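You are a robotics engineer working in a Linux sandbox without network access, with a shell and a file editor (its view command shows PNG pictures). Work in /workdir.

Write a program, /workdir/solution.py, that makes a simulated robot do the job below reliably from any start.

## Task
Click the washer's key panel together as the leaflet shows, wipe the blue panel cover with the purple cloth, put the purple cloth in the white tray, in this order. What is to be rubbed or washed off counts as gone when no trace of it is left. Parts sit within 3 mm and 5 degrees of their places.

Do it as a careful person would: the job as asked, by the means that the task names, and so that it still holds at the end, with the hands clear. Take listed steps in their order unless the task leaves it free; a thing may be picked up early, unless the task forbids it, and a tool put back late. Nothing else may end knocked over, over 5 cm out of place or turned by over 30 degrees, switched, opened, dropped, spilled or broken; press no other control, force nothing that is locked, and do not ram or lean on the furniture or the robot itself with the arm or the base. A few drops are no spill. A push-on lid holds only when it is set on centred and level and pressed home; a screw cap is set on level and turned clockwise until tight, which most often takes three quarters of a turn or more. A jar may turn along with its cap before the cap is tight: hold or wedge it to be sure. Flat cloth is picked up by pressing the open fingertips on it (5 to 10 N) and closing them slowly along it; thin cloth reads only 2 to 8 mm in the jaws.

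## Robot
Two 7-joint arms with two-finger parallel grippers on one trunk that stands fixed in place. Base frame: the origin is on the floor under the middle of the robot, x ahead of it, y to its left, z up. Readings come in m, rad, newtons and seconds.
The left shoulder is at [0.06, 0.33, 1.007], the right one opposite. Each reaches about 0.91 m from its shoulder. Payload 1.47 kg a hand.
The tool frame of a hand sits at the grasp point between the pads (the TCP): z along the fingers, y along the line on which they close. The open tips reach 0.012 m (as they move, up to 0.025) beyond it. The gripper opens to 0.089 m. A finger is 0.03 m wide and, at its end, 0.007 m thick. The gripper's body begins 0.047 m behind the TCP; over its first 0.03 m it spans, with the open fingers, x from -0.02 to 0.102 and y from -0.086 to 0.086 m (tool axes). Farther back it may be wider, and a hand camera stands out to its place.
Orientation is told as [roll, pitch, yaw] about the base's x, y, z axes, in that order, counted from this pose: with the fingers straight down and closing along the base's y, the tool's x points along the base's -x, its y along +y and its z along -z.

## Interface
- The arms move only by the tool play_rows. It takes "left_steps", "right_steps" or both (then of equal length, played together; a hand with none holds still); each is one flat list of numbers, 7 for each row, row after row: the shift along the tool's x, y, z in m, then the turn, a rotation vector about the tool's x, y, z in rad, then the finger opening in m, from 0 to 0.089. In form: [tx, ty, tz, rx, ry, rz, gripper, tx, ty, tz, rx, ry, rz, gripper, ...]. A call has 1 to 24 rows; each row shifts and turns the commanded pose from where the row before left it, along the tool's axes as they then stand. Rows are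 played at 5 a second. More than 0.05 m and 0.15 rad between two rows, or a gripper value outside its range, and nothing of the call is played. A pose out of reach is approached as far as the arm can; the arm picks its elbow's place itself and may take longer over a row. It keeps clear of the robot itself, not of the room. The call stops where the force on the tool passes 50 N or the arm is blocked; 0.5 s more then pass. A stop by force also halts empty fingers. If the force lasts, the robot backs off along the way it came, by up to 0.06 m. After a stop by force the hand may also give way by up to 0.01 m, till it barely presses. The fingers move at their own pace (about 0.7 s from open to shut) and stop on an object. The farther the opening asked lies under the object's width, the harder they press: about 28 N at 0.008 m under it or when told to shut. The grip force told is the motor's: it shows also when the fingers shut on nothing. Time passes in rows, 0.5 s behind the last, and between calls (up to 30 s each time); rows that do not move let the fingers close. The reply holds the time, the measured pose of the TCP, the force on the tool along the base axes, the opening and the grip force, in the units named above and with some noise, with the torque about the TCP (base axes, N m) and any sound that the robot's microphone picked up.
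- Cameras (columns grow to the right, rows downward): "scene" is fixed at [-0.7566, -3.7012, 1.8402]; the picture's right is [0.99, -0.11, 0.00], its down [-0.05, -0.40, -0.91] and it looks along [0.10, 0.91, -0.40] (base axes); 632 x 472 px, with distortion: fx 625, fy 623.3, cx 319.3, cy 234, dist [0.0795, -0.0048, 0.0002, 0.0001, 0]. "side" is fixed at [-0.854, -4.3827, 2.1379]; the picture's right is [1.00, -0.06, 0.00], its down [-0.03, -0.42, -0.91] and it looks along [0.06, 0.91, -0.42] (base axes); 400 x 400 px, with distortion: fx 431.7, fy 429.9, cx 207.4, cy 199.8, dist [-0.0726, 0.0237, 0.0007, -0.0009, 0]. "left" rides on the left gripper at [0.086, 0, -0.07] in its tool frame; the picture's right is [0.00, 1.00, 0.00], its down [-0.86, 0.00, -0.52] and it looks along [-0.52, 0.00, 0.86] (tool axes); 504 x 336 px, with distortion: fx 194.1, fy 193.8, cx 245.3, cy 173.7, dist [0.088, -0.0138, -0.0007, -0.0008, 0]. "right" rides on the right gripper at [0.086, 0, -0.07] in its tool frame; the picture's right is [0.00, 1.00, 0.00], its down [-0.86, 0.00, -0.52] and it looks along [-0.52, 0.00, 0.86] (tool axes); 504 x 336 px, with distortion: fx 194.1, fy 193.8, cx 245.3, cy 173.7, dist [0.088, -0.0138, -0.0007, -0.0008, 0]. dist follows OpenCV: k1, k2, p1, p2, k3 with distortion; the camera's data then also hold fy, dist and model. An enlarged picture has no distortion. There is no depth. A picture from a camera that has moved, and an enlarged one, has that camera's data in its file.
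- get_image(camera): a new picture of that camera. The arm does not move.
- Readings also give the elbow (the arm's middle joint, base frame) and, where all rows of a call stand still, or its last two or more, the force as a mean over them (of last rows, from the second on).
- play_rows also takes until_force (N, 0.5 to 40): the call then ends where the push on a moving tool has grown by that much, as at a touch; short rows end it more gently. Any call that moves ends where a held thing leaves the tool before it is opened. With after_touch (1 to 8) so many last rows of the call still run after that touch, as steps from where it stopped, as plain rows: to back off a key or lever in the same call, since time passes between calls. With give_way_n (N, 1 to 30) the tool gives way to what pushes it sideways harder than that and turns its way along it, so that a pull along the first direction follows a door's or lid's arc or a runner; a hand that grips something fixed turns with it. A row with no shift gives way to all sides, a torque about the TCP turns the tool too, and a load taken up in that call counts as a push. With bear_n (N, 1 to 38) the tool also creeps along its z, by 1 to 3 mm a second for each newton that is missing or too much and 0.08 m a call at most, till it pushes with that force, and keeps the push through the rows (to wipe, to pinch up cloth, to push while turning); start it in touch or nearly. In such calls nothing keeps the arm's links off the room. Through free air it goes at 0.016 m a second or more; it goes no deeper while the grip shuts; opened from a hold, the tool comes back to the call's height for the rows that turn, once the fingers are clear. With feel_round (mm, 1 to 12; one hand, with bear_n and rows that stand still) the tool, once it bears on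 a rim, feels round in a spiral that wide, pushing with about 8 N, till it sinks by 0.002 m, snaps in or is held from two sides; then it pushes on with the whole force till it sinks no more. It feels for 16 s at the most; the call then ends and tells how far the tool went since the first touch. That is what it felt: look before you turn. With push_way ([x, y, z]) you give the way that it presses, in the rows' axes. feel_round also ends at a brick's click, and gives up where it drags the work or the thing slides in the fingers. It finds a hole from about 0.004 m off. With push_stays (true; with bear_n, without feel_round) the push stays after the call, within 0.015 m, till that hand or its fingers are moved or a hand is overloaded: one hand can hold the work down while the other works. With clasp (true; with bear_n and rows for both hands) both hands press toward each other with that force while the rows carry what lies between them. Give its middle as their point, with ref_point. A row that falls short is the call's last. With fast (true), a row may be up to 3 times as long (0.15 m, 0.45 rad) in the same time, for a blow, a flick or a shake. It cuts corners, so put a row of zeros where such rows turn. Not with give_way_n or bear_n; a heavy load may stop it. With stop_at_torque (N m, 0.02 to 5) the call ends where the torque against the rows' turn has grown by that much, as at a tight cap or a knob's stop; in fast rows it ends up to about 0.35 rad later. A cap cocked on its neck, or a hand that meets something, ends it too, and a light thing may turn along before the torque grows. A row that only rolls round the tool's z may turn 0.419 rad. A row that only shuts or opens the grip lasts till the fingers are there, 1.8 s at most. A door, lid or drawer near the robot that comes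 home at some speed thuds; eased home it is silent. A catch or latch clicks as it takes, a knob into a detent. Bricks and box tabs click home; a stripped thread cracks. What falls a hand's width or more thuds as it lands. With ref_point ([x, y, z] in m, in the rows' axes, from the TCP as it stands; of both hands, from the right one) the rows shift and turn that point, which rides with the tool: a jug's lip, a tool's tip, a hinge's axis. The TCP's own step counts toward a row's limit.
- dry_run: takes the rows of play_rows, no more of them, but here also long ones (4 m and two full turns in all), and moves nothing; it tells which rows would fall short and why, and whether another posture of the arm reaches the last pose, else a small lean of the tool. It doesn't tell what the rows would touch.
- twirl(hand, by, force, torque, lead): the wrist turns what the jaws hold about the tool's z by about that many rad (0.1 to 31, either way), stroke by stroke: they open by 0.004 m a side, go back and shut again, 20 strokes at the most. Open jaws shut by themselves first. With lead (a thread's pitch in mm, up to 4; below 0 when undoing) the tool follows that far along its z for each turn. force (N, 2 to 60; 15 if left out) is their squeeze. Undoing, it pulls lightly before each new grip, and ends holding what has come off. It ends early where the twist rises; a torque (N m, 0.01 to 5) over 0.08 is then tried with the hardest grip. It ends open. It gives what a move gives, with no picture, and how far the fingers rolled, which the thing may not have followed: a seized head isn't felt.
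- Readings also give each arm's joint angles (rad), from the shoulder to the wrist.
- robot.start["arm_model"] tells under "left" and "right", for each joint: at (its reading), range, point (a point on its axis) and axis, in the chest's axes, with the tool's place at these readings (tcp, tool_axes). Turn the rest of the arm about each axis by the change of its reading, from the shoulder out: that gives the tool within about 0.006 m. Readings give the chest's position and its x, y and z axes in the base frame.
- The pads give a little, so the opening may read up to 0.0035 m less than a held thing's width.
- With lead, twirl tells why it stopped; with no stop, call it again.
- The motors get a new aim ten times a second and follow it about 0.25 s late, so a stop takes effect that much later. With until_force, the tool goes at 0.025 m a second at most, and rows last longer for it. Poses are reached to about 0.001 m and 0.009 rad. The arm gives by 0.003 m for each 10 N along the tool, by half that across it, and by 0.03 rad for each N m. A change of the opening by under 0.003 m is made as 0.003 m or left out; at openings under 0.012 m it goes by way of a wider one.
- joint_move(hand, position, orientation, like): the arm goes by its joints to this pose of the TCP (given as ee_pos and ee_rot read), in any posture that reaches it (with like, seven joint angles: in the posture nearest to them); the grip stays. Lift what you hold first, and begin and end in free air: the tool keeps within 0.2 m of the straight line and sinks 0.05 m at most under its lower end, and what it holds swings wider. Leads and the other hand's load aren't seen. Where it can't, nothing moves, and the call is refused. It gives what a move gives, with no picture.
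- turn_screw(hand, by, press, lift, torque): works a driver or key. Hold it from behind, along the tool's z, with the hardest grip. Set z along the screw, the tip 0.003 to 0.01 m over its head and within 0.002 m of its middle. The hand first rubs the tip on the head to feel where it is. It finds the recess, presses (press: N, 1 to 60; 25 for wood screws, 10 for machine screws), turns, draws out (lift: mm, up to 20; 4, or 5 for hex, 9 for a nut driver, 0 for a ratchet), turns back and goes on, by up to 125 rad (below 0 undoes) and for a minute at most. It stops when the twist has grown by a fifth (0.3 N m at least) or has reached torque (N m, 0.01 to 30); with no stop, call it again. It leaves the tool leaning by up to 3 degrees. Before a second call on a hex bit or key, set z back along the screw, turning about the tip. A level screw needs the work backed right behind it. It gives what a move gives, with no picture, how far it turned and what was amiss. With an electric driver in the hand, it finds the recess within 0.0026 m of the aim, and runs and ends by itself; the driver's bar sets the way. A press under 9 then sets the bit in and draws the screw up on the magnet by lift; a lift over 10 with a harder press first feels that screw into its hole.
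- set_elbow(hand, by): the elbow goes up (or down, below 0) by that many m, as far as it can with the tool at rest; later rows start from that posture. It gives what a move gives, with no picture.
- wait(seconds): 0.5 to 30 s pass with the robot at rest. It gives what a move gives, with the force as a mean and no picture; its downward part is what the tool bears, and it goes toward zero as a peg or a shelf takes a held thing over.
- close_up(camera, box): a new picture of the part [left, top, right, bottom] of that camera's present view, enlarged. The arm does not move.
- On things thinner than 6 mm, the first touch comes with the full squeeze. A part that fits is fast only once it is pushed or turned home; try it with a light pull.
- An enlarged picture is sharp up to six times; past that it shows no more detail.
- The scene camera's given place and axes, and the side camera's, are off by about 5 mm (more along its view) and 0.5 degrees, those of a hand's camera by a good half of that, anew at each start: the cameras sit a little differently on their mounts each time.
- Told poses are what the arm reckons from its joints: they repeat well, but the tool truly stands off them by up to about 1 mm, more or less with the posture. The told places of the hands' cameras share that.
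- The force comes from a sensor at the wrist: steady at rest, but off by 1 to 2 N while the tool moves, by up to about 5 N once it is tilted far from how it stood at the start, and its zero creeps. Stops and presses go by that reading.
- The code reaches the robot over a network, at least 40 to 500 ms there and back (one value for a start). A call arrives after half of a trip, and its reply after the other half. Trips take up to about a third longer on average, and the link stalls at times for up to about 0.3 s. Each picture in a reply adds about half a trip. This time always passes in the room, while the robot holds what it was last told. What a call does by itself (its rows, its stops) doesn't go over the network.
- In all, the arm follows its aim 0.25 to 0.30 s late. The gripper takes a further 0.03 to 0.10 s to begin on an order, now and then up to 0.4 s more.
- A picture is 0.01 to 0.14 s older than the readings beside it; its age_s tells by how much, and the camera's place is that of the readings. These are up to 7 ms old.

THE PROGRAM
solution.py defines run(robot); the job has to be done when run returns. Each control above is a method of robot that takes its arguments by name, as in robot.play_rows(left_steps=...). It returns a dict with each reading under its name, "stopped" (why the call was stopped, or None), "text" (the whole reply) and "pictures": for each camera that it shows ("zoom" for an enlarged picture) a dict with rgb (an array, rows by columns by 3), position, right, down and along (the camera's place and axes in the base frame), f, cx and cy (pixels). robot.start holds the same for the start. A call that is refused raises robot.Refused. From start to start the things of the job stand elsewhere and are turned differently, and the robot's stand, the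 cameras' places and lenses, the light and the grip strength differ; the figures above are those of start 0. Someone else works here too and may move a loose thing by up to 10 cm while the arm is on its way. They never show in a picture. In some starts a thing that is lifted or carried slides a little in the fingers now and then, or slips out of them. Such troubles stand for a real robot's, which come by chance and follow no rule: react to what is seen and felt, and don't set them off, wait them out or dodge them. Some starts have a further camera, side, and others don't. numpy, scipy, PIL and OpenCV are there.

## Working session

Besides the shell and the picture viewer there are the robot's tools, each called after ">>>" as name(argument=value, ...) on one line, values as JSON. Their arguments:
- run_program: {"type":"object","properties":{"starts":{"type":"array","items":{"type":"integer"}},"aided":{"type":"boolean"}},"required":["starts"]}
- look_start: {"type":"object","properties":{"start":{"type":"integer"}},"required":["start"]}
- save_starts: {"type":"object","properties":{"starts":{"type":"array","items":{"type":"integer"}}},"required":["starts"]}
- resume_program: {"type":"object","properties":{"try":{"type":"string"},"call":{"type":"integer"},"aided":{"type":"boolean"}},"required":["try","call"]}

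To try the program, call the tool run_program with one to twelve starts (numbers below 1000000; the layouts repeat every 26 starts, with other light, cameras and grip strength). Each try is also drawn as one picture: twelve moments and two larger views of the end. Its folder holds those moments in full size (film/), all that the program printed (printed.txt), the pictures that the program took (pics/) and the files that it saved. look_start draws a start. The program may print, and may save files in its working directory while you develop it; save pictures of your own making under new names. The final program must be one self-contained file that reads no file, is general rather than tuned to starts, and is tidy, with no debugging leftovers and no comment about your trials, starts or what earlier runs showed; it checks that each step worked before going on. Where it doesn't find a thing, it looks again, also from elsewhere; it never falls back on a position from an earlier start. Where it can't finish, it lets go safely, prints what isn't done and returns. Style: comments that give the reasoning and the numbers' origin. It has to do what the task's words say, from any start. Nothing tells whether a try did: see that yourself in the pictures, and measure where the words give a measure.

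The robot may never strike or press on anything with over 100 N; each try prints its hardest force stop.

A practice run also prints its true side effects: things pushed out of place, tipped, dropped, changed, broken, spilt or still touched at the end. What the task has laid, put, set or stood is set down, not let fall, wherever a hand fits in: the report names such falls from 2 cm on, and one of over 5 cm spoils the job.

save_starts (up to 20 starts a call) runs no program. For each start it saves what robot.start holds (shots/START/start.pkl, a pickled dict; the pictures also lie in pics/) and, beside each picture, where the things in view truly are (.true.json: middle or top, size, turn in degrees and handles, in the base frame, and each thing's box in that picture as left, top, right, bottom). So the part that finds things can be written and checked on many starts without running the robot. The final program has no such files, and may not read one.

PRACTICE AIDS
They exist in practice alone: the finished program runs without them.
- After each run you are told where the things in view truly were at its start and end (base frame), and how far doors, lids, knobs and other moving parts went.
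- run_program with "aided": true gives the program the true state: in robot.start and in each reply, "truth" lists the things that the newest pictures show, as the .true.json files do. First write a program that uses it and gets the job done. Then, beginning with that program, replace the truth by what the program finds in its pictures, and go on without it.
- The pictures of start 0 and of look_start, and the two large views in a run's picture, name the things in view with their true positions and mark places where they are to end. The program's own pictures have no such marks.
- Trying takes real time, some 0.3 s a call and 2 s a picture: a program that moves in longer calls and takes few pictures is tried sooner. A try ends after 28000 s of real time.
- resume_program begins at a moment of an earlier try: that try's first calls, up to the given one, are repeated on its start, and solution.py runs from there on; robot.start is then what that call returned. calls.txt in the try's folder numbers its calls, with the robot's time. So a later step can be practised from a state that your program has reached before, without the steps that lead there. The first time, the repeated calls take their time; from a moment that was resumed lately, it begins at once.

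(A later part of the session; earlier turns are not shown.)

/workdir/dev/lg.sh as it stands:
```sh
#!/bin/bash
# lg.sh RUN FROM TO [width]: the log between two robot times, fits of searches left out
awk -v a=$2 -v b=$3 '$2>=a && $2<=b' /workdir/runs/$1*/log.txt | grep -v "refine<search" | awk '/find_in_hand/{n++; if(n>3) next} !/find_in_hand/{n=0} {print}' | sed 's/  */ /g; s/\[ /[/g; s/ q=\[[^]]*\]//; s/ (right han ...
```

```bash
cd /workdir && dev/lg.sh 023_start30 168 397 230 | grep -v "CAPCHECK [0-9]* 0.0" | grep -v "fit other caps_in"
```

```text
 99 170.8 L carry<fit_display n=16 p=[761.3 155.3 812.5] a=[-90.1 20. 0.1] d=[0.2 0.4 -1. ] gap=28.1 F=[0.4 -0.9 -0.6] e=0.32
 101 170.8 PIC 27 left lower_into_seat<fit_display [(332, 504)]
 101 170.8 fit other find_in_hand<lower_into_seat [761.1 155.5 777.8] [0.3 -0. -90.2] moved [0.1 -0. 0.1] [0.4 -0. -0.1] share 0.88 weak 0.76 n 524
 102 174.3 L touch<lower_into_seat n=11 p=[761.4 155.2 798.9] a=[-90.2 20. 0.2] d=[0. 0. 0.] gap=28.1 F=[0.1 -0.8 0.2] e=0.32 stopped in row 10
 103 175.9 L jaws<release n=4 p=[761. 154.9 798.6] a=[-90.1 20. 0.1] d=[-0.4 -0.3 -0.3] gap=28.3 F=[0.1 -1. -0.2] e=0.32
 104 178.7 L rise<fit_display n=10 p=[761.3 154.9 813. ] a=[-90.2 20. 0.1] d=[-0.1 -0.3 0.1] gap=28.8 F=[0.6 -0.9 -0.8] e=0.31
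 105 180.3 L travel<press_home n=4 p=[760.5 154.8 825.1] a=[-90.2 20. 0.1] d=[-0.9 -0.3 0.1] gap=28.8 F=[1. -0.9 -0.4] e=0.32
 106 182.3 L travel<press_home n=6 p=[761.4 149.4 812.6] a=[-90.1 20. 0.1] d=[0.4 0. -0. ] gap=0.0 F=[0.6 -1.1 -1. ] e=0.31
 107 183.2 L press_home<fit_display n=1 p=[761.4 149.3 812.6] a=[-90.1 20. 0.1] d=[0.2 -0.1 -0. ] gap=0.0 F=[0.7 -1.2 -0.9] e=0.31
 108 187.0 L touch<press_home n=25 p=[761.5 149.3 804.2] a=[-90.2 20. 0.1] d=[0. 0. 0.] gap=0.0 F=[0.6 -1. -0.1] e=0.31 stopped in row 15
 109 188.4 L press_home<fit_display n=3 p=[761.4 149.3 804.2] a=[-90.2 20. 0.1] d=[-0.1 0. 0. ] gap=0.0 F=[0.6 -1. 0.2] e=0.31
 110 190.3 L bear<press_home n=6 p=[760.7 149.5 803.8] a=[-90.3 20.1 0.6] d=[1.5 -0.5 6.4] gap=0.0 F=[1. -0.6 6.8] e=0.31
 111 192.3 L bear<press_home n=6 p=[760.7 149.6 803.7] a=[-90.4 20.1 0.9] d=[3.3 -1.4 12.4] gap=0.0 F=[0.2 -1. 12.4] e=0.31
 112 194.1 L bear<press_home n=5 p=[760.2 150. 803.3] a=[-90.5 20.2 1.3] d=[4.6 -1.5 16.8] gap=0.0 F=[1.5 -1.5 16.6] e=0.32
 113 195.9 L bear<press_home n=5 p=[760.3 149.8 802.6] a=[-90.5 20.2 1.6] d=[5.7 -1.9 20.2] gap=0.0 F=[1.3 -1.7 20.1] e=0.32 heard: snap
 114 198.7 L bear<press_home n=10 p=[761.1 149.7 803. ] a=[-90.1 20. 0.1] d=[-0.3 0. 0.8] gap=0.0 F=[0.8 -1. 1.6] e=0.31
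 115 200.3 L rise<press_home n=4 p=[761.1 150.1 817.3] a=[-90.2 20. 0.1] d=[-0.3 0.4 0.1] gap=0.0 F=[0.8 -1. -0.5] e=0.31
 116 201.9 L travel<display_on_header n=4 p=[761.2 150.1 825. ] a=[-90.1 20. 0.1] d=[-0. 0.2 0. ] gap=0.0 F=[0.6 -1. -0.4] e=0.31
 117 203.7 L travel<display_on_header n=5 p=[760.7 209.3 863.4] a=[-89.9 20. -0.1] d=[-0.3 -0.3 0.3] gap=88.8 F=[0.7 -0.7 -0.7] e=0.34
 119 203.7 PIC 28 left display_on_header<fit_display [(332, 504)]
 119 203.7 fit other display_on_header<fit_display [760.3 155.4 762.2] [0. -0.3 -90. ] moved [-0.3 -0.7 -0.5] [0. -0.3 0.1] share 0.75 weak 0.71 n 451
 119 203.7 ##### Done: the display on its header
 120 208.5 L travel<measure_shell n=16 p=[723.1 50. 850.6] a=[0.1 31.1 0.3] d=[0.4 -0.5 -0. ] gap=88.8 F=[-0.1 -0.2 0.1] e=0.18
 123 208.5 PIC 29 left measure_shell<fit_cover [(332, 504), (332, 504)]
 123 208.5 fit shell measure_shell<fit_cover [760.4 50.4 751. ] [-0. -0.1 -90. ] moved [0.1 0.5 0.1] [-0. -0.1 0. ] share 0.95 weak 0.82 n 1253
 124 211.9 L travel<survey n=7 p=[582.9 79.8 955.4] a=[0.1 31.1 -0.1] d=[-0.2 -0.2 -0.3] gap=88.8 F=[-0.1 -0.2 0.1] e=0.27
 125 211.9 PIC 30 left survey<leads []
 126 217.0 L travel<find n=15 p=[593.6 91.3 828.2] a=[-90. 30.2 0.2] d=[0.3 0.4 -0.2] gap=88.8 F=[0.7 -1.7 -0.6] e=0.28
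 128 217.0 PIC 31 left find<fit_cover [(332, 504)]
 128 217.0 fit cover refine<find [592.5 33.8 739.8] [0.3 -0. -90.3] moved [-0.6 -0.5 -0.6] [0.3 -0. -0. ] share 0.92 weak 0.73 n 893
 128 217.0 fit cover refine<find [592.4 33.8 739.8] [0.1 -0. -90.3] moved [0. 0. -0.2] [0.1 -0. -0. ] share 0.92 weak 0.75 n 899
 129 219.4 L take<fit_cover n=4 p=[592.4 66.5 791.7] a=[-90.2 29.8 -0.1] d=[-0.2 -0. -0.1] gap=74.7 F=[1.1 -1.5 -0.7] e=0.26
 130 221.4 L touch<take n=6 p=[593. 66.3 767.6] a=[-90.2 29.8 -0.1] d=[0.5 -0.2 -0.2] gap=74.7 F=[1.2 -1.8 -0.5] e=0.26
 131 222.6 L take<fit_cover n=2 p=[592.7 66.2 767.5] a=[-90.2 29.8 -0.1] d=[0.2 -0.3 -0.3] gap=74.7 F=[1.1 -1.9 -0.5] e=0.26
 132 224.4 L jaws<take n=4 p=[592.7 66.2 767.6] a=[-90.2 29.8 -0.1] d=[0.2 -0.3 -0.2] gap=56.8 F=[0.7 -1.9 0.1] e=0.26
 133 228.8 L carry<fit_cover n=18 p=[761.1 82.1 807.6] a=[-90.1 29.7 -0.1] d=[0.6 -0.7 -0.2] gap=56.8 F=[0.9 -1.5 -1.7] e=0.27
 135 228.8 PIC 32 left lower_into_seat<fit_cover [(332, 504)]
 135 228.8 fit cover find_in_hand<lower_into_seat [760.8 49.9 779.8] [0.2 -0.1 -90.3] moved [-0.1 -0.1 -0. ] [0.2 -0.2 -0. ] share 0.90 weak 0.82 n 640
 136 231.6 L nudge<lower_into_seat n=6 p=[761.3 82.1 807.8] a=[-89.7 29.6 -0.5] d=[0.6 -0.5 -0.1] gap=56.8 F=[0.9 -1.4 -1.4] e=0.27
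 138 231.6 PIC 33 left lower_into_seat<fit_cover [(332, 504)]
 138 231.6 fit cover find_in_hand<lower_into_seat [761. 49.6 780. ] [-0.2 0.1 -90. ] moved [0.3 0. -0. ] [-0. 0.1 0. ] share 0.87 weak 0.75 n 618
 139 234.4 L nudge<lower_into_seat n=6 p=[760.1 82.6 807.2] a=[-89.7 29.7 -0.3] d=[-0.5 -0.4 -0.6] gap=56.8 F=[1.5 -1.2 -1.6] e=0.27
 141 234.4 PIC 34 left lower_into_seat<fit_cover [(332, 504)]
 141 234.4 fit cover find_in_hand<lower_into_seat [760.1 50.4 779.8] [0.1 -0.1 -89.9] moved [-0.3 0.2 0.4] [0.1 -0.1 -0. ] share 0.89 weak 0.78 n 628
 142 237.8 L touch<lower_into_seat n=9 p=[760.9 82.9 794. ] a=[-89.8 29.7 -0.2] d=[0. 0. 0.] gap=56.8 F=[0.2 -1. -0.3] e=0.27 stopped in row 9 
 143 239.6 L jaws<release n=4 p=[760.9 82.9 793.9] a=[-89.8 29.9 -0.2] d=[0. 0. -0.1] gap=74.3 F=[0.8 -1.4 -0.6] e=0.27
 144 241.4 L travel<press_home n=5 p=[760.6 82.3 825.6] a=[-89.8 29.9 -0.2] d=[-0.3 -0.6 0.6] gap=74.3 F=[1.1 -1.2 -0.7] e=0.27
 145 243.4 L travel<press_home n=6 p=[760.7 62.2 817.9] a=[-89.9 30.1 -0.1] d=[0.3 0.6 -0.2] gap=0.0 F=[1.2 -1.5 -0.9] e=0.27
 146 244.4 L press_home<fit_cover n=1 p=[760.6 62.2 817.8] a=[-89.9 30.1 -0.1] d=[0. 0.3 -0.2] gap=0.0 F=[1.2 -1.6 -0.9] e=0.27
 147 248.7 L touch<press_home n=25 p=[760.7 62.2 809.2] a=[-89.8 30.1 -0.2] d=[0. 0. 0.] gap=0.0 F=[0.5 -1. -0.2] e=0.26 stopped in row 18
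 148 250.1 L press_home<fit_cover n=3 p=[760.8 62.2 809.2] a=[-89.9 30.1 -0.1] d=[0.1 0. 0. ] gap=0.0 F=[0.5 -0.9 -0.6] e=0.26
 149 252.3 L bear<press_home n=6 p=[759.9 62.5 808.5] a=[-90.2 30.3 0.5] d=[2.1 -1.1 7.5] gap=0.0 F=[0.9 -1.8 7. ] e=0.27
 150 254.3 L bear<press_home n=6 p=[759.5 62.7 808.3] a=[-90.5 30.5 1.1] d=[4.2 -1.7 14.6] gap=0.0 F=[1.7 -2.3 13.8] e=0.27
 151 256.1 L bear<press_home n=5 p=[759.4 62.8 808.2] a=[-90.6 30.5 1.4] d=[5.2 -1.6 18.7] gap=0.0 F=[0.8 -1.8 17.8] e=0.27
 152 257.9 L bear<press_home n=5 p=[759.4 62.8 807.3] a=[-90.8 30.7 1.9] d=[6.9 -2. 22.3] gap=0.0 F=[3.2 -2.5 20.8] e=0.27 heard: snap
 153 260.9 L bear<press_home n=11 p=[760.3 62.2 807.7] a=[-89.8 30. -0.1] d=[-0.2 0.6 0.8] gap=0.0 F=[0. -0.3 1.8] e=0.26
 154 262.5 L rise<press_home n=4 p=[760.6 62. 821.6] a=[-89.8 30.1 -0.1] d=[0.1 0.4 -0.3] gap=0.0 F=[0.8 -1.9 -0.6] e=0.27
 155 264.2 L travel<find n=5 p=[759.5 108.4 852.4] a=[-90.1 30.1 0.4] d=[-0.9 0.3 -0.2] gap=88.8 F=[1.3 -1.4 -1. ] e=0.29
 157 264.2 PIC 35 left find<fit_cover [(332, 504)]
 157 264.2 fit cover refine<find [760.5 50.9 765.6] [0.7 0.1 -90. ] moved [-0.5 0.1 1.1] [0.7 0.1 -0. ] share 0.87 weak 0.70 n 837
 157 264.2 fit cover refine<find [760.4 50.9 765.6] [0.1 0.1 -90. ] moved [-0. 0.1 -0. ] [0.1 0.1 -0. ] share 0.87 weak 0.71 n 837
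 158 267.0 L park<fit_cover n=5 p=[759.7 108.4 899.7] a=[-90.1 30.1 0.4] d=[-0.2 0.1 -0.3] gap=88.8 F=[0.9 -1.1 -0.9] e=0.29
 159 269.8 ##### Done: the cover on the shell
 160 273.4 R travel<caps_in_holes n=10 p=[723.4 -40.6 875.4] a=[-0.2 31. -0.1] d=[0.2 -1.5 0.1] gap=88.8 F=[0.2 -0.4 -0.1] e=-0.23
 162 273.4 PIC 36 right caps_in_holes<fit_cap [(332, 504)]
 162 273.4 fit cover caps_in_holes<fit_cap [759.4 50.1 766. ] [0. -0. -89.9] moved [0.8 -1. 0.4] [0. -0. 0.1] share 0.89 weak 0.75 n 1214
 162 273.4 CAPCHECK 165 0.16 0.23 [0.2 0.1 2.6]
 163 276.9 R travel<survey n=9 p=[593. -230.8 956.6] a=[-0.1 31. -0. ] d=[-0.1 -0.8 -0. ] gap=88.8 F=[0.4 -0.7 0.2] e=-0.32
 164 276.9 PIC 37 right survey<find_cap []
 165 279.6 R travel<find_cap n=7 p=[625.3 -141.5 838.4] a=[-15. 24.1 0. ] d=[-0.1 -0.1 0.1] gap=88.8 F=[0.4 -0.6 0. ] e=-0.27
 167 279.6 PIC 38 right find_cap<take_cap [(332, 504)]
 167 279.6 fit cap find_cap<take_cap [648.5 -146.7 740.8] [-0. 0. -15.] moved [-1.8 0.8 -0.1] [-0. 0. 0.] share 0.93 weak 0.91 n 147
 168 282.1 R take<take_cap n=4 p=[648.2 -146.8 802.3] a=[-14.9 24.1 0. ] d=[0.2 -0.2 0. ] gap=31.5 F=[0.5 -0.4 -0.1] e=-0.26
 169 284.1 R touch<take n=6 p=[648.3 -146.9 778. ] a=[-14.9 24.1 0. ] d=[0.2 -0.2 -0.3] gap=31.5 F=[0.4 -0.3 0. ] e=-0.25
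 170 285.3 R take<take_cap n=2 p=[648.2 -147. 778.2] a=[-14.9 24.1 0. ] d=[0.1 -0.3 -0.1] gap=31.5 F=[0.4 -0.3 -0.1] e=-0.25
 171 287.1 R jaws<take n=4 p=[648.2 -147. 778.4] a=[-14.9 24.1 0. ] d=[0.1 -0.3 0.1] gap=19.6 F=[0.4 -0.5 0.3] e=-0.25
 172 292.1 R carry<insert_cap n=21 p=[759.2 40.1 826. ] a=[0.4 24.1 -0.1] d=[-0. 0.3 -0.4] gap=19.6 F=[0.3 -0.2 0. ] e=-0.19
 175 292.1 PIC 39 right insert_cap<fit_cap [(332, 504), (332, 504)]
 175 292.1 fit other insert_cap<fit_cap [759.8 50.1 765.9] [0.1 -0.1 -89.9] moved [0. 0.4 -0.1] [0.1 -0.1 0. ] share 0.88 weak 0.49 n 685
 175 292.1 fit cap find_in_hand<insert_cap [759.8 39.5 788.9] [-0.7 1.5 0.1] moved [0.4 -0.9 0.3] [-0.5 1.6 -0.1] share 0.98 weak 0.96 n 81
 176 295.1 R insert_cap<fit_cap n=5 p=[758.3 40.5 820.2] a=[0. 25.6 0.7] d=[0.1 0.2 0.2] gap=19.6 F=[0.3 -0.2 -0.1] e=-0.19
 177 297.2 R touch<insert_cap n=7 p=[759.1 40.7 810.9] a=[0. 25.6 0.7] d=[0.8 0.3 1.3] gap=19.6 F=[0.3 -0.4 2.4] e=-0.19
 178 298.8 R jaws<release n=4 p=[759.1 40.8 808.5] a=[0. 25.6 0.7] d=[0.8 0.4 -1.1] gap=22.3 F=[0.5 -0.4 0. ] e=-0.19
 179 301.1 R rise<insert_cap n=7 p=[759.1 40.5 831.6] a=[0. 25.7 0.7] d=[0.8 0.1 0. ] gap=22.3 F=[0.6 -0.3 -0.1] e=-0.19
 180 302.6 R travel<press_home n=4 p=[763.6 40.2 827.8] a=[-0.2 24. 0. ] d=[-0.1 0.1 -0.4] gap=0.0 F=[0.5 -0.3 -0.2] e=-0.19
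 181 303.6 R press_home<fit_cap n=1 p=[763.6 40.2 827.8] a=[-0.2 24. 0. ] d=[-0. 0.1 -0.2] gap=0.0 F=[0.3 -0.2 -0.1] e=-0.19
 183 310.2 R touch<press_home n=25 p=[765. 40.1 816.2] a=[-0.2 24.1 0. ] d=[1.4 -0. 3.2] gap=0.0 F=[0.2 -0.7 2.7] e=-0.19
 184 312.0 R withdraw<insist n=5 p=[764.6 40.2 826.9] a=[-0.2 24. 0. ] d=[1. 0.1 1. ] gap=0.0 F=[0.5 -0.5 -0.3] e=-0.19
 184 312.0 ##### the silver cap does not snap: once more
 185 314.0 R travel<caps_in_holes n=6 p=[724. -39.6 876.7] a=[-0.1 30.7 0.2] d=[1.2 0.3 1.1] gap=88.8 F=[0.4 -0.7 -0.1] e=-0.23
 187 314.0 PIC 40 right caps_in_holes<fit_cap [(332, 504)]
 187 314.0 fit cover caps_in_holes<fit_cap [759.3 50.6 766.3] [0. 0.1 -89.9] moved [-0.5 -0.5 0.4] [0. 0.1 -0. ] share 0.82 weak 0.32 n 1126
 187 314.0 CAPCHECK 10 0.87 0.95 [0.8 0.1 0.8]
 187 314.0 CAPCHECK 165 0.12 0.33 [0.1 0.6 1.9]
 188 316.9 R travel<press_home n=6 p=[763.7 40.4 829.7] a=[-0. 24. -0.4] d=[0.5 -0.2 1.1] gap=0.0 F=[0.5 -0.6 -0.1] e=-0.19
 189 317.8 R press_home<fit_cap n=1 p=[763.7 40.4 829.9] a=[-0. 24. -0.4] d=[0.3 -0.1 0.8] gap=0.0 F=[0.4 -0.2 0. ] e=-0.19
 190 323.7 R touch<press_home n=25 p=[764.6 40.9 816.7] a=[-0. 24. -0.4] d=[0. 0. 0.] gap=0.0 F=[0.3 -0.6 0.7] e=-0.18 stopped in row 24
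 191 325.1 R press_home<fit_cap n=3 p=[764.6 40.9 816.7] a=[-0. 24. -0.4] d=[0. 0. 0.] gap=0.0 F=[0.3 -0.7 0.5] e=-0.18
 192 326.9 R bear<press_home n=5 p=[763.8 39.9 816.2] a=[0. 24.2 -0.2] d=[0.7 0.2 4.6] gap=0.0 F=[0.3 0.2 4.3] e=-0.19
 193 328.7 R bear<press_home n=5 p=[762.9 39.6 815.7] a=[-0.3 24.6 0.3] d=[1.5 0.4 9.2] gap=0.0 F=[0.7 -0.3 8.2] e=-0.19
 194 330.5 R bear<press_home n=5 p=[762.9 39.6 815.1] a=[-0.4 24.9 0.6] d=[2.9 1.3 13.9] gap=0.0 F=[2.5 1. 11.5] e=-0.19 heard: snap
 195 332.9 R bear<press_home n=8 p=[764.3 40.3 815.3] a=[-0.1 24. -0.1] d=[-0.6 -0.7 1.6] gap=0.0 F=[-1. -0.7 3. ] e=-0.19
 196 334.4 R rise<press_home n=4 p=[764.7 40.8 828.5] a=[-0.1 24. -0.1] d=[-0.2 -0.2 -0.2] gap=0.0 F=[0.6 -0.4 0.1] e=-0.19
 196 334.4 ##### Done: the silver cap in hole 1
 197 336.5 R travel<caps_in_holes n=6 p=[721.9 -40.1 875.9] a=[0.1 30.9 0.2] d=[-0.4 -0.7 -0.1] gap=88.8 F=[0.4 -0.4 0.2] e=-0.23
 199 336.5 PIC 41 right caps_in_holes<fit_cap [(332, 504)]
 199 336.5 fit cover caps_in_holes<fit_cap [759.5 50.4 766.3] [-0. 0. -89.9] moved [0.2 0.2 0.1] [-0. 0. -0.] share 0.84 weak 0.39 n 1145
 199 336.5 CAPCHECK 10 0.88 0.93 [0.6 0.5 -0.3]
 199 336.5 CAPCHECK 165 0.16 0.28 [0.7 0.5 2.6]
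 200 339.9 R travel<survey n=9 p=[593.2 -230.6 956. ] a=[0.1 30.9 0.2] d=[0.1 -0.6 -0.6] gap=88.8 F=[0.4 -0.3 0. ] e=-0.32
 201 339.9 PIC 42 right survey<find_cap []
 202 343.5 R travel<find_cap n=11 p=[749. 67.3 838.1] a=[-0.1 24.2 -0.1] d=[0.5 -0.7 -0.2] gap=88.8 F=[0.6 -0.5 0.1] e=-0.18
 204 343.5 PIC 43 right find_cap<take_cap [(332, 504)]
 204 343.5 fit cap find_cap<take_cap [777.5 67.6 740.9] [-0. 0. -0.] moved [3.5 -0.4 -0. ] [-0. 0. -0.] share 0.17 weak 0.16 n 27
 205 347.4 R travel<find_cap n=11 p=[603.9 -251.6 838.4] a=[-30.2 24.2 0.2] d=[-0. -0.3 0.1] gap=88.8 F=[0.5 -0.8 -0.6] e=-0.28
 207 347.4 PIC 44 right find_cap<take_cap [(332, 504)]
 207 347.4 fit cap find_cap<take_cap [624.6 -263.4 740.9] [-0. 0. -30.] moved [-1.5 -0.1 -0. ] [-0. 0. 0.] share 0.97 weak 0.92 n 153
 208 349.9 R take<take_cap n=4 p=[624.5 -262.7 802. ] a=[-29.8 23.8 -0.2] d=[0.3 0.4 -0.3] gap=31.5 F=[0.6 -0.3 -0.5] e=-0.28
 209 351.9 R touch<take n=6 p=[624.8 -263. 778.4] a=[-29.8 23.9 -0.2] d=[0.4 -0.1 0.2] gap=31.5 F=[0.3 -0.3 0. ] e=-0.27
 210 353.1 R take<take_cap n=2 p=[624.7 -263.1 778.6] a=[-29.8 23.8 -0.2] d=[0.3 -0.2 0.4] gap=31.5 F=[0.5 -0.3 -0.1] e=-0.27
 211 355.1 R jaws<take n=4 p=[624.6 -263.1 778.5] a=[-29.8 23.8 -0.2] d=[0.2 -0.2 0.3] gap=19.1 F=[0.4 -0.4 0.1] e=-0.27
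 213 361.9 R carry<insert_cap n=26 p=[760.6 10.2 827.1] a=[0.2 23.7 -0.2] d=[1.1 -0.4 0.1] gap=19.1 F=[0. -0.2 -0.1] e=-0.20
 216 361.9 PIC 45 right insert_cap<fit_cap [(332, 504), (332, 504)]
 216 361.9 fit other insert_cap<fit_cap [759.7 50.2 765.9] [0. -0. -89.9] moved [0.1 0.2 -0.4] [0. -0. 0.] share 0.85 weak 0.41 n 582
 216 361.9 fit cap find_in_hand<insert_cap [760.8 9.9 790.4] [-0.4 2.2 -0.1] moved [0.2 -0.1 1. ] [-0.4 2. -0.1] share 0.97 weak 0.95 n 75
 217 364.9 R insert_cap<fit_cap n=5 p=[758.2 10.1 819.7] a=[-0. 25.9 0.1] d=[-0.1 -0.2 0.1] gap=19.1 F=[0.2 -0.4 0.4] e=-0.20
 218 367.1 R touch<insert_cap n=7 p=[758.3 10.4 809.6] a=[0.1 25.9 0.1] d=[0.1 0.2 0.5] gap=19.1 F=[0.3 -0.5 0.3] e=-0.20
 219 368.6 R jaws<release n=4 p=[758.3 10.4 809.7] a=[0.1 25.9 0.1] d=[0.1 0.2 0.6] gap=22.3 F=[0.4 -0.5 0.3] e=-0.20
 220 370.8 R rise<insert_cap n=7 p=[757.9 10.1 831.5] a=[-0. 25.9 0.1] d=[-0.3 -0.1 0.4] gap=22.3 F=[0. -0.4 0.1] e=-0.20
 221 372.4 R travel<press_home n=4 p=[763.9 9.8 828.2] a=[-0.1 24.2 0.4] d=[0.3 -0.4 0. ] gap=0.0 F=[0.1 -0.2 0.1] e=-0.20
 222 373.4 R press_home<fit_cap n=1 p=[763.8 9.9 828.2] a=[-0.1 24.2 0.4] d=[0. -0.1 0. ] gap=0.0 F=[0.2 -0.4 -0.1] e=-0.20
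 224 380.0 R touch<press_home n=25 p=[764.3 10. 816.3] a=[-0.1 24.3 0.4] d=[0.5 -0. 3.1] gap=0.0 F=[0.1 -0.3 3.3] e=-0.20
 225 381.8 R withdraw<insist n=5 p=[764.2 9.9 827.3] a=[-0.1 24.2 0.4] d=[0.4 -0.1 1.4] gap=0.0 F=[0.3 -0.5 0.2] e=-0.20 heard: snap
 225 381.8 ##### the silver cap does not snap: once more
 226 383.6 R travel<caps_in_holes n=5 p=[722.6 -39.9 877.1] a=[0. 31.1 0.2] d=[-0.1 -0.1 1.5] gap=88.8 F=[0.1 -0.4 -0.1] e=-0.23
 228 383.6 PIC 46 right caps_in_holes<fit_cap [(332, 504)]
 228 383.6 fit cover caps_in_holes<fit_cap [759.4 50.4 766.2] [0. 0.1 -89.9] moved [-0.1 -0.3 0.3] [0. 0.1 -0. ] share 0.83 weak 0.42 n 1136
 228 383.6 CAPCHECK 10 0.88 0.97 [-0.2 0.4 -0.1]
 228 383.6 CAPCHECK 40 0.85 0.97 [0. 0.6 1.7]
 228 383.6 CAPCHECK 165 0.16 0.31 [0.3 -0.2 2.1]
 229 386.2 R travel<press_home n=5 p=[764.3 10.5 828.9] a=[0.2 23.9 -0.2] d=[1. 0.1 0.5] gap=0.0 F=[0.1 -0.5 0.3] e=-0.20
 230 387.2 R press_home<fit_cap n=1 p=[764.3 10.5 829. ] a=[0.2 23.9 -0.2] d=[0.5 0.1 0.3] gap=0.0 F=[0.2 -0.6 0.4] e=-0.20
 232 393.8 R touch<press_home n=25 p=[764.2 10.3 816.4] a=[0.2 23.9 -0.2] d=[0.4 -0.1 2.7] gap=0.0 F=[0.5 -0.4 1.9] e=-0.20
 233 395.6 R withdraw<insist n=5 p=[764.5 10.9 827.5] a=[0.2 23.9 -0.2] d=[0.7 0.5 1.6] gap=0.0 F=[0.5 -0.5 0.3] e=-0.20
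 233 395.6 ##### the silver cap does not snap: once more
```

```bash
cd /workdir && cat build.sh && wc -l src/*.py && cat src/a_geometry.py src/b_vision.py
```

```text
#!/bin/bash
# build.sh [extra files...]: concatenate the source parts into solution.py
cd /workdir; cat src/*.py "$@" > solution.py; python -m py_compile solution.py && echo built $(wc -l < solution.py) lines
  133 src/a_geometry.py
  299 src/b_vision.py
   70 src/c_parts.py
  293 src/d_hand.py
  143 src/e_find.py
  392 src/f_job.py
 1330 total
"""Click the washer's key panel together, wipe its cover, and lay the cloth in the tray.

The leaflet's order: circuit board on the shell's two pins, display on the board's header,
cover on the shell, four silver caps in the first four holes, then red (POWER) and green (START).

Only the hand cameras are used. A part is first found by its colour, then measured by fitting
a model of its edges. Each hand measures its own targets, so that the small errors of its arm
cancel between the thing it holds and the place where that thing goes.

Poses are in metres in the base frame. Figures on a part are in millimetres in its own frame:
u along it (from the display's end to the keys' end), v across it, w up from its underside.
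"""
import cv2
import numpy as np
from scipy.optimize import least_squares
from scipy.spatial import ConvexHull
from scipy.spatial.transform import Rotation

MM = 0.001
DEG = np.pi / 180
UP = np.array([0.0, 0.0, 1.0])
norm = np.linalg.norm


class Trouble(Exception):
    """A step cannot be finished; the text says why."""


# ---------------------------------------------------------------------------------- geometry

def turn(vector):
    return Rotation.from_rotvec(vector).as_matrix()


def turn_of(matrix):
    return Rotation.from_matrix(matrix).as_rotvec()


def unit(vector):
    return vector / norm(vector, axis=-1, keepdims=True)


def wrap(angle):
    return (angle + np.pi) % (2 * np.pi) - np.pi


class Pose:
    """A frame: axes R and origin t."""

    def __init__(self, R=np.eye(3), t=(0, 0, 0)):
        self.R, self.t = np.array(R, float), np.array(t, float)

    @staticmethod
    def flat(x, y, z, yaw=0.0):
        return Pose(turn(UP * yaw), (x, y, z))

    def __matmul__(self, other):
        return Pose(self.R @ other.R, self.t + self.R @ other.t)

    def inverse(self):
        return Pose(self.R.T, -self.R.T @ self.t)

    def carry(self, points):
        return points @ self.R.T + self.t

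    def at(self, u=0, v=0, w=0):
        return self.carry(np.array([u, v, w]) * MM)

    def moved(self, u=0, v=0, w=0):
        return Pose(self.R, self.at(u, v, w))

    def shifted(self, step):
        return Pose(self.R, self.t + step)

    def turned(self, vector, pivot=(0, 0, 0)):
        """Turned about its own axes through one of its points."""
        R = self.R @ turn(vector)
        return Pose(R, self.at(*pivot) - R @ np.array(pivot) * MM)

    def levelled(self):
        return Pose.flat(*self.t, self.yaw)

    def place_of(self, point):
        """(u, v, w) of a point of the base frame."""
        return (point - self.t) @ self.R / MM

    def near(self, other, distance, angle=np.pi):
        return norm(self.t - other.t) <= distance and norm(turn_of(self.R.T @ other.R)) <= angle

    @property
    def yaw(self):
        return np.arctan2(self.R[1, 0], self.R[0, 0])

    @property
    def slant(self):
        return np.arccos(np.clip(self.R[2, 2], -1, 1))


# ------------------------------------------------------------------------- the gripper's shape

FINGERS_DOWN = np.diag([1.0, -1.0, -1.0])   # with the camera on the far side of the fingers
CAMERA = Pose(turn(turn_of([[0, -0.856, -0.517], [1, 0, 0], [0, -0.517, 0.856]])), (0.086, 0, -0.07))
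WIDE_OPEN = 0.089


def attitude(heading=0.0, tilt=0.0, lean=0.0):
    """Tool axes: the camera's side faces the heading, and the fingers tilt toward it.

    The tilt is about the line on which the fingers close, so the pads stay upright. At 31
    degrees the camera looks straight down. A lean tips the pads too and only serves reach.
    """
    return Rotation.from_euler("ZYX", [heading, -tilt, lean]).as_matrix() @ FINGERS_DOWN


def angles_of(R):
    return Rotation.from_matrix(R @ FINGERS_DOWN).as_euler("ZYX") * [1, -1, 1]


def tip_reach(gap):
    """How far the tips stand beyond the TCP: they swing on 55 mm links, from 12 to 25 mm."""
    return np.sqrt(0.055 ** 2 - (gap / 2 - 0.0089) ** 2) - 0.030


def fingers_at(point, R, gap):
    """Tool pose that puts the lowest edge of the tilted, 30 mm wide fingers at a point."""
    side = 0.015 * np.clip(-R[2, 0] / 0.05, -1, 1)
    return Pose(R, point - R @ [side, 0, tip_reach(gap)])


def camera_over(point, distance, heading=0.0, tilt=31 * DEG):
    """Tool pose from which the camera looks at a point."""
    R = attitude(heading, tilt)
    return Pose(R, point - R @ (CAMERA.t + distance * CAMERA.R[:, 2]))


# ---------------------------------------------------------------------------------- pictures

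class Shot:
    """One picture of a hand camera, with the camera's corrected pose."""

    def __init__(self, picture, gap, mount, tint):
        self.rgb = picture["rgb"].astype(np.float32)
        self.focal = np.array([picture["f"], picture.get("fy", picture["f"])])
        self.centre = np.array([picture["cx"], picture["cy"]])
        self.lens = np.array(picture.get("dist", np.zeros(5)), float)
        axes = np.column_stack([picture["right"], picture["down"], picture["along"]])
        self.told = Pose(turn(turn_of(axes)), picture["position"])
        self.pose = self.told @ mount
        self.tint = tint
        self.channels = {"any": self.rgb}
        # The fingers and the gripper's body hide part of the view: keep their outlines.
        tip = tip_reach(gap)
        profile = ((-1, 1), (9, 1), (-1, -60), (22, -30), (40, -45), (45, -60))
        bodies = [[(x, side * (gap / 2 + y * MM), tip + z * MM) for x in (-0.016, 0.016) for y, z in profile]
                  for side in (1, -1)]
        bodies.append([(x, y, z) for x in (-0.02, 0.025) for y in (-0.1, 0.1) for z in (-0.044, -0.06)])
        self.hidden = []
        for body in bodies:
            q = (CAMERA @ mount).inverse().carry(np.array(body))
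            self.hidden.append(ConvexHull(q[:, :2] / q[:, 2:]).equations)

    def rays(self, points):
        q = (points - self.pose.t) @ self.pose.R
        return q[..., :2] / np.maximum(q[..., 2:], 1e-3), q[..., 2]

    def project(self, points):
        x, y = np.moveaxis(self.rays(points)[0], -1, 0)
        k1, k2, p1, p2, _ = self.lens
        r2 = np.minimum(x * x + y * y, 3.5)   # beyond the picture's corner the lens formula folds back
        k = 1 + k1 * r2 + k2 * r2 * r2
        bent = np.stack([x * k + 2 * p1 * x * y + p2 * (r2 + 2 * x * x),
                         y * k + p1 * (r2 + 2 * y * y) + 2 * p2 * x * y], -1)
        return bent * self.focal + self.centre

    def sees(self, points, margin=0.0):
        rays, depth = self.rays(points)
        pixels = self.project(points)
        seen = (depth > 0.02) & ((pixels > 4) & (pixels < np.array(self.rgb.shape[1::-1]) - 5)).all(-1)
        for outline in self.hidden:
            seen &= (rays @ outline[:, :2].T + outline[:, 2]).max(-1) > margin / np.maximum(depth, 0.02)
        return seen

    def channel(self, name):
        if name not in self.channels:
            self.channels[name] = self.rgb @ np.array(CONTRASTS[name], np.float32)
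        return self.channels[name]

    def colours(self, points):
        """Brightness, red and blue of a grid of points: logarithms, relative to the grey table.

        Ratios to the table take out the colour cast and the exposure of each camera.
        """
        pixels = self.project(points).astype(np.float32)
        soft = cv2.GaussianBlur(self.rgb, (0, 0), 0.6)
        r, g, b = np.moveaxis(np.log(cv2.remap(soft, pixels[..., 0], pixels[..., 1], cv2.INTER_LINEAR) + 8), -1, 0)
        return np.stack([(r + g + b) / 3, r - g, b - g], -1) - self.tint


# Mixes of red, green and blue in which a shape is brighter than what lies round it.
CONTRASTS = {"light": (1 / 3, 1 / 3, 1 / 3), "dark": (-1 / 3, -1 / 3, -1 / 3),
             "green": (-0.5, 1, -0.5), "not green": (0.5, -1, 0.5),
             "blue": (-1, 0, 1), "not blue": (1, 0, -1)}


# -------------------------------------------------------------------- measuring by the edges

def rectangle(u, v, length, width, w):
    return np.array([(u + a * length / 2, v + b * width / 2, w)
                     for a, b in ((-1, -1), (1, -1), (1, 1), (-1, 1))]) * MM


def circle(u, v, diameter, w):
    a = np.arange(32) * np.pi / 16
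    return np.column_stack([u + diameter / 2 * np.cos(a), v + diameter / 2 * np.sin(a), w + 0 * a]) * MM


class Shape:
    """One outline on a part: a flat loop, or the silhouette of the body spanned by several."""

    def __init__(self, contrast, *loops):
        self.contrast, self.solid, self.corners = contrast, len(loops) > 1, np.vstack(loops)
        self.length = np.ptp(self.corners[:, 0])

    def outline(self, eye):
        """Evenly spaced points of the outline as seen from a point, with its direction there."""
        corners = self.corners
        if self.solid:
            axis = unit(np.clip(eye, corners.min(0), corners.max(0)) - eye + 1e-9)
            across = unit(np.cross(axis, [0.31, 0.83, 0.46]))
            rays = corners - eye
            seen = np.column_stack([rays @ across, rays @ np.cross(across, axis)])
            corners = corners[ConvexHull(seen / np.maximum(rays @ axis, 1e-6)[:, None]).vertices]
        sides = np.roll(corners, -1, 0) - corners
        ends = np.r_[0, np.cumsum(norm(sides, axis=1))]
        count = max(16, int(ends[-1] / (2 * MM if self.length > 0.05 else MM)))
        along = (np.arange(count) + 0.5) * ends[-1] / count
        i = np.searchsorted(ends, along) - 1
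        return corners[i] + unit(sides[i]) * (along - ends[i])[:, None], unit(sides[i])


def find_edges(shapes, pose, shot, reach):
    """For each visible outline point, the best edge of the picture within reach across it."""
    found = []
    eye = pose.inverse().carry(shot.pose.t)
    for number, shape in enumerate(shapes):
        points, directions = shape.outline(eye)
        seen = shot.sees(pose.carry(points), 0.7 * reach)
        if seen.sum() < 2:
            continue
        points, directions = points[seen], directions[seen]
        pixels = shot.project(pose.carry(points))
        along = unit(shot.project(pose.carry(points + 1e-4 * directions)) - pixels)
        across = np.column_stack([-along[:, 1], along[:, 0]])
        scale = shot.focal[0] / shot.rays(pose.carry(points))[1]
        span = np.maximum(reach * scale, 2.0)[:, None]
        half = int(min(np.ceil(2 * span.max()), 40))
        offsets = np.linspace(-1, 1, 2 * half + 1) * span
        image = shot.channel(shape.contrast)

        def sample(offset):
            places = [(pixels[:, None] + across[:, None] * offset[..., None] + side * along[:, None])
                      .astype(np.float32) for side in (-1.5, 0, 1.5)]
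            return np.mean([cv2.remap(image, q[..., 0], q[..., 1], cv2.INTER_CUBIC,
                                      borderMode=cv2.BORDER_REPLICATE) for q in places], 0)

        width = np.maximum(0.75, span / half)
        step = sample(offsets - width) - sample(offsets + width)
        if step.ndim == 3:
            step = np.sqrt((step ** 2).mean(-1))
        peak = (step[:, 1:-1] >= step[:, :-2]) & (step[:, 1:-1] >= step[:, 2:])
        merit = step[:, 1:-1] * np.exp(-0.5 * (offsets[:, 1:-1] / span) ** 2)
        row, best = np.arange(len(points)), np.argmax(np.where(peak, merit, -1e3), 1) + 1
        before, top, after = step[row, best - 1], step[row, best], step[row, best + 1]
        between = np.clip(0.5 * (before - after) / np.minimum(before - 2 * top + after, -1e-6), -1, 1)
        offset = offsets[row, best] + between * span[:, 0] / half
        strength = np.where(peak[row, best - 1] & (top > 3), top, 0)   # 3 grey levels: the grain
        # The two ends of a long outline count as features of their own.
        end = np.sign(points[:, 0]) * (abs(directions[:, 1]) > 0.7) * (shape.length > 0.15)
        found.append((points, pixels + across * offset[:, None], across, scale, strength, 3 * number + end))
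    return [np.concatenate(column) for column in zip(*found)]


class Fit:
    """The pose at which a part's outlines lie best on the edges of some pictures.

    slack: how far the pose may be off in u, v, w (mm) and about these axes through the pivot
    (degrees). reaches: how far (mm) edges are looked for, round after round.
    share: the part of the visible outline that ends up on an edge. A right pose has 0.7 to 1, a
    wrong one under 0.4, unless it is merely shifted along a row of like features; then one
    feature is left without its edges, which `weakest` tells.
    """

    def __init__(self, shapes, start, shots, slack, reaches=(5, 3, 1.5, 0.8), pivot=(0, 0, 0)):
        self.pose, self.share, self.weakest, self.count = start, 0.0, 0.0, 0
        prior = np.diag((np.array(slack) * np.repeat([MM, DEG], 3)) ** -2)
        x = np.zeros(6)

        def pose_of(change):
            return start.turned(change[3:], pivot).shifted(start.R @ change[:3])

        def misses(change):
            pose = pose_of(change)
            return np.concatenate([((shot.project(pose.carry(e[0])) - e[1]) * e[2]).sum(1) / e[3]
                                   for shot, e in edges])

        for reach in reaches:
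            edges = [(shot, find_edges(shapes, pose_of(x), shot, reach * MM)) for shot in shots]
            edges = [(shot, e) for shot, e in edges if e]
            if not edges:
                return
            scale, strength, feature = (np.concatenate([e[i] for _, e in edges]) for i in (3, 4, 5))
            noise = np.hypot(0.25 / scale, 0.05 * MM)   # a quarter pixel, and the model's own error
            for i, narrow in enumerate((0.6, 0.4, 0.3, 0.2, 0.2)):
                miss = misses(x)
                if i % 3 == 0:
                    slope = np.column_stack([(misses(x + 1e-5 * d) - miss) / 1e-5 for d in np.eye(6)])
                stray = miss / np.maximum(narrow * reach * MM, 1.5 * noise)
                weight = np.minimum(strength / 12, 1) / (2 * noise * (1 + stray ** 2)) ** 2
                self.information = slope.T @ (slope * weight[:, None])
                x = x - np.linalg.solve(self.information + prior, slope.T @ (weight * miss) + prior @ x)
        met = (strength > 0) & (np.abs(misses(x)) < np.maximum(0.4 * MM, 0.6 / scale))
        self.pose, self.share, self.count = pose_of(x), met.mean(), int(met.sum())
        features = (met[feature == k] for k in set(feature))
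        self.weakest = min((points.mean() for points in features if len(points) >= 14), default=0)

    @property
    def sure(self):
        return self.share > 0.55 and self.weakest > 0.25 and self.count >= 40


def camera_mount(sightings):
    """Where a camera really sits on its hand, from one thing at rest seen from several sides.

    sightings: (camera pose as told, Fit made with that pose). Returns the correction, the
    thing's pose, and the largest miss in units of what the fit and the arm (0.3 mm, 0.1
    degrees between postures) leave open.
    """
    weights = []
    for camera, seen in sightings:
        lever = np.eye(6)
        lever[:3, 3:] = np.cross(seen.pose.t - (camera @ CAMERA.inverse()).t, np.eye(3))
        axes = np.kron(np.eye(2), seen.pose.R)
        spread = 9 * axes @ np.linalg.inv(seen.information + np.eye(6)) @ axes.T
        spread += lever @ np.diag(np.repeat([0.3 * MM, 0.1 * DEG], 3) ** 2) @ lever.T
        weights.append(np.linalg.cholesky(np.linalg.inv(spread)).T)

    def unpack(x):
        first = sightings[0][1].pose
        return Pose(turn(x[3:6]), x[:3]), Pose(turn(x[9:]) @ first.R, first.t + x[6:9])

    def misses(x):
        mount, thing = unpack(x)
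        out = []
        for (camera, seen), weight in zip(sightings, weights):
            looks = camera @ (camera @ mount).inverse() @ thing
            out.append(weight @ np.r_[looks.t - seen.pose.t, turn_of(looks.R @ seen.pose.R.T)])
        return np.r_[np.concatenate(out), x[:3] / (5 * MM), x[3:6] / (0.6 * DEG)]   # the mount's stated error

    best = least_squares(misses, np.zeros(12), x_scale=1e-3)
    return (*unpack(best.x), np.abs(best.fun).max())


# ------------------------------------------------------------------------- finding by colour

def ramp(value, zero, one):
    return np.clip((value - zero) / (one - zero), 0, 1)


def hue_like(colours, hue, spread, least):
    """1 where a colour has this hue (degrees in the red-blue plane) and at least this strength."""
    red, blue = colours[..., 1], colours[..., 2]
    off = wrap(np.arctan2(blue, red) - hue * DEG) / (spread * DEG)
    return np.exp(-off ** 4) * ramp(np.hypot(red, blue), 0.8 * least, 1.2 * least)


def pale_like(colours, blueness):
    """1 where a colour is light and only just bluer (below 0: warmer) than the table."""
    light, red, blue = np.moveaxis(colours, -1, 0)
    share = (blue - red) / blueness
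    return ramp(share, 0.25, 0.6) * ramp(share, 2, 1.5) * ramp(light, -0.3, -0.1) * ramp(abs(red + blue), 0.12, 0.08)


class Plan:
    """A picture laid flat on a level plane, 2 mm to the cell, over all the table within reach."""

    CELL = 2 * MM

    def __init__(self, shot, height):
        x, y = np.meshgrid(np.arange(0.49, 1.06, self.CELL), np.arange(-0.56, 0.56, self.CELL), indexing="ij")
        self.points = np.stack([x, y, height + 0 * x], -1)
        self.seen = shot.sees(self.points, 2 * MM)
        self.colours = shot.colours(self.points)

    def cells(self, points):
        index = np.round((points[..., :2] - self.points[0, 0, :2]) / self.CELL).astype(int)
        return tuple(np.moveaxis(np.clip(index, 0, np.array(self.seen.shape) - 1), -1, 0))

    def matches(self, part, count):
        """Likely places of a part, best first: its colour inside its outline, and none just outside.

        Unseen cells count neither way, so a part that is half hidden is still placed rightly.
        """
        vote = ((part.colour(self.colours) - 0.35) * self.seen).astype(np.float32)
        half = np.array(part.size[:2]) / 2
        reach = int((norm(half) + 10) * MM / self.CELL)
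        x, y = np.mgrid[-reach:reach + 1, -reach:reach + 1] * self.CELL / MM
        round_part = half[0] == half[1]
        yaws = [0.0] if round_part else np.arange(0, np.pi, 8 / half[0])   # the ends move 8 mm a step
        best, best_yaw = np.full(vote.shape, -1.0), np.zeros(vote.shape)
        for yaw in yaws:
            u, v = x * np.cos(yaw) + y * np.sin(yaw), y * np.cos(yaw) - x * np.sin(yaw)
            beyond = np.hypot(u, v) - half[0] if round_part else np.maximum(abs(u) - half[0], abs(v) - half[1])
            inside, outside = beyond < 0, (beyond > 2) & (beyond < 9)
            pattern = (inside / inside.sum() - 0.6 * outside / outside.sum()).astype(np.float32)
            score = cv2.filter2D(vote, -1, pattern, borderType=cv2.BORDER_CONSTANT)
            best_yaw[score > best] = yaw
            best = np.maximum(best, score)
        places = []
        while len(places) < count and best.max() > 0.2:
            cell = np.unravel_index(np.argmax(best), best.shape)
            places.append((best[cell], Pose.flat(*self.points[cell], best_yaw[cell])))
            best[norm(self.points - self.points[cell], axis=-1) < max(2 * half[1], half[0]) * MM] = -1
        return places

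    def room(self, centre=UP, radius=0.0):
        """For each cell, the distance to the nearest one that is not seen to be bare table.
        What is within the radius of the centre does not count."""
        soft = cv2.GaussianBlur(self.colours, (0, 0), 1)
        bare = self.seen & (norm(soft[..., 1:], axis=-1) < 0.05) & (soft[..., 0] > -0.5) & (soft[..., 0] < 0.35)
        bare |= norm((self.points - centre)[..., :2], axis=-1) < radius
        bare = cv2.medianBlur(bare.astype(np.uint8), 3)
        return cv2.distanceTransform(bare, cv2.DIST_L2, 5) * self.CELL
```

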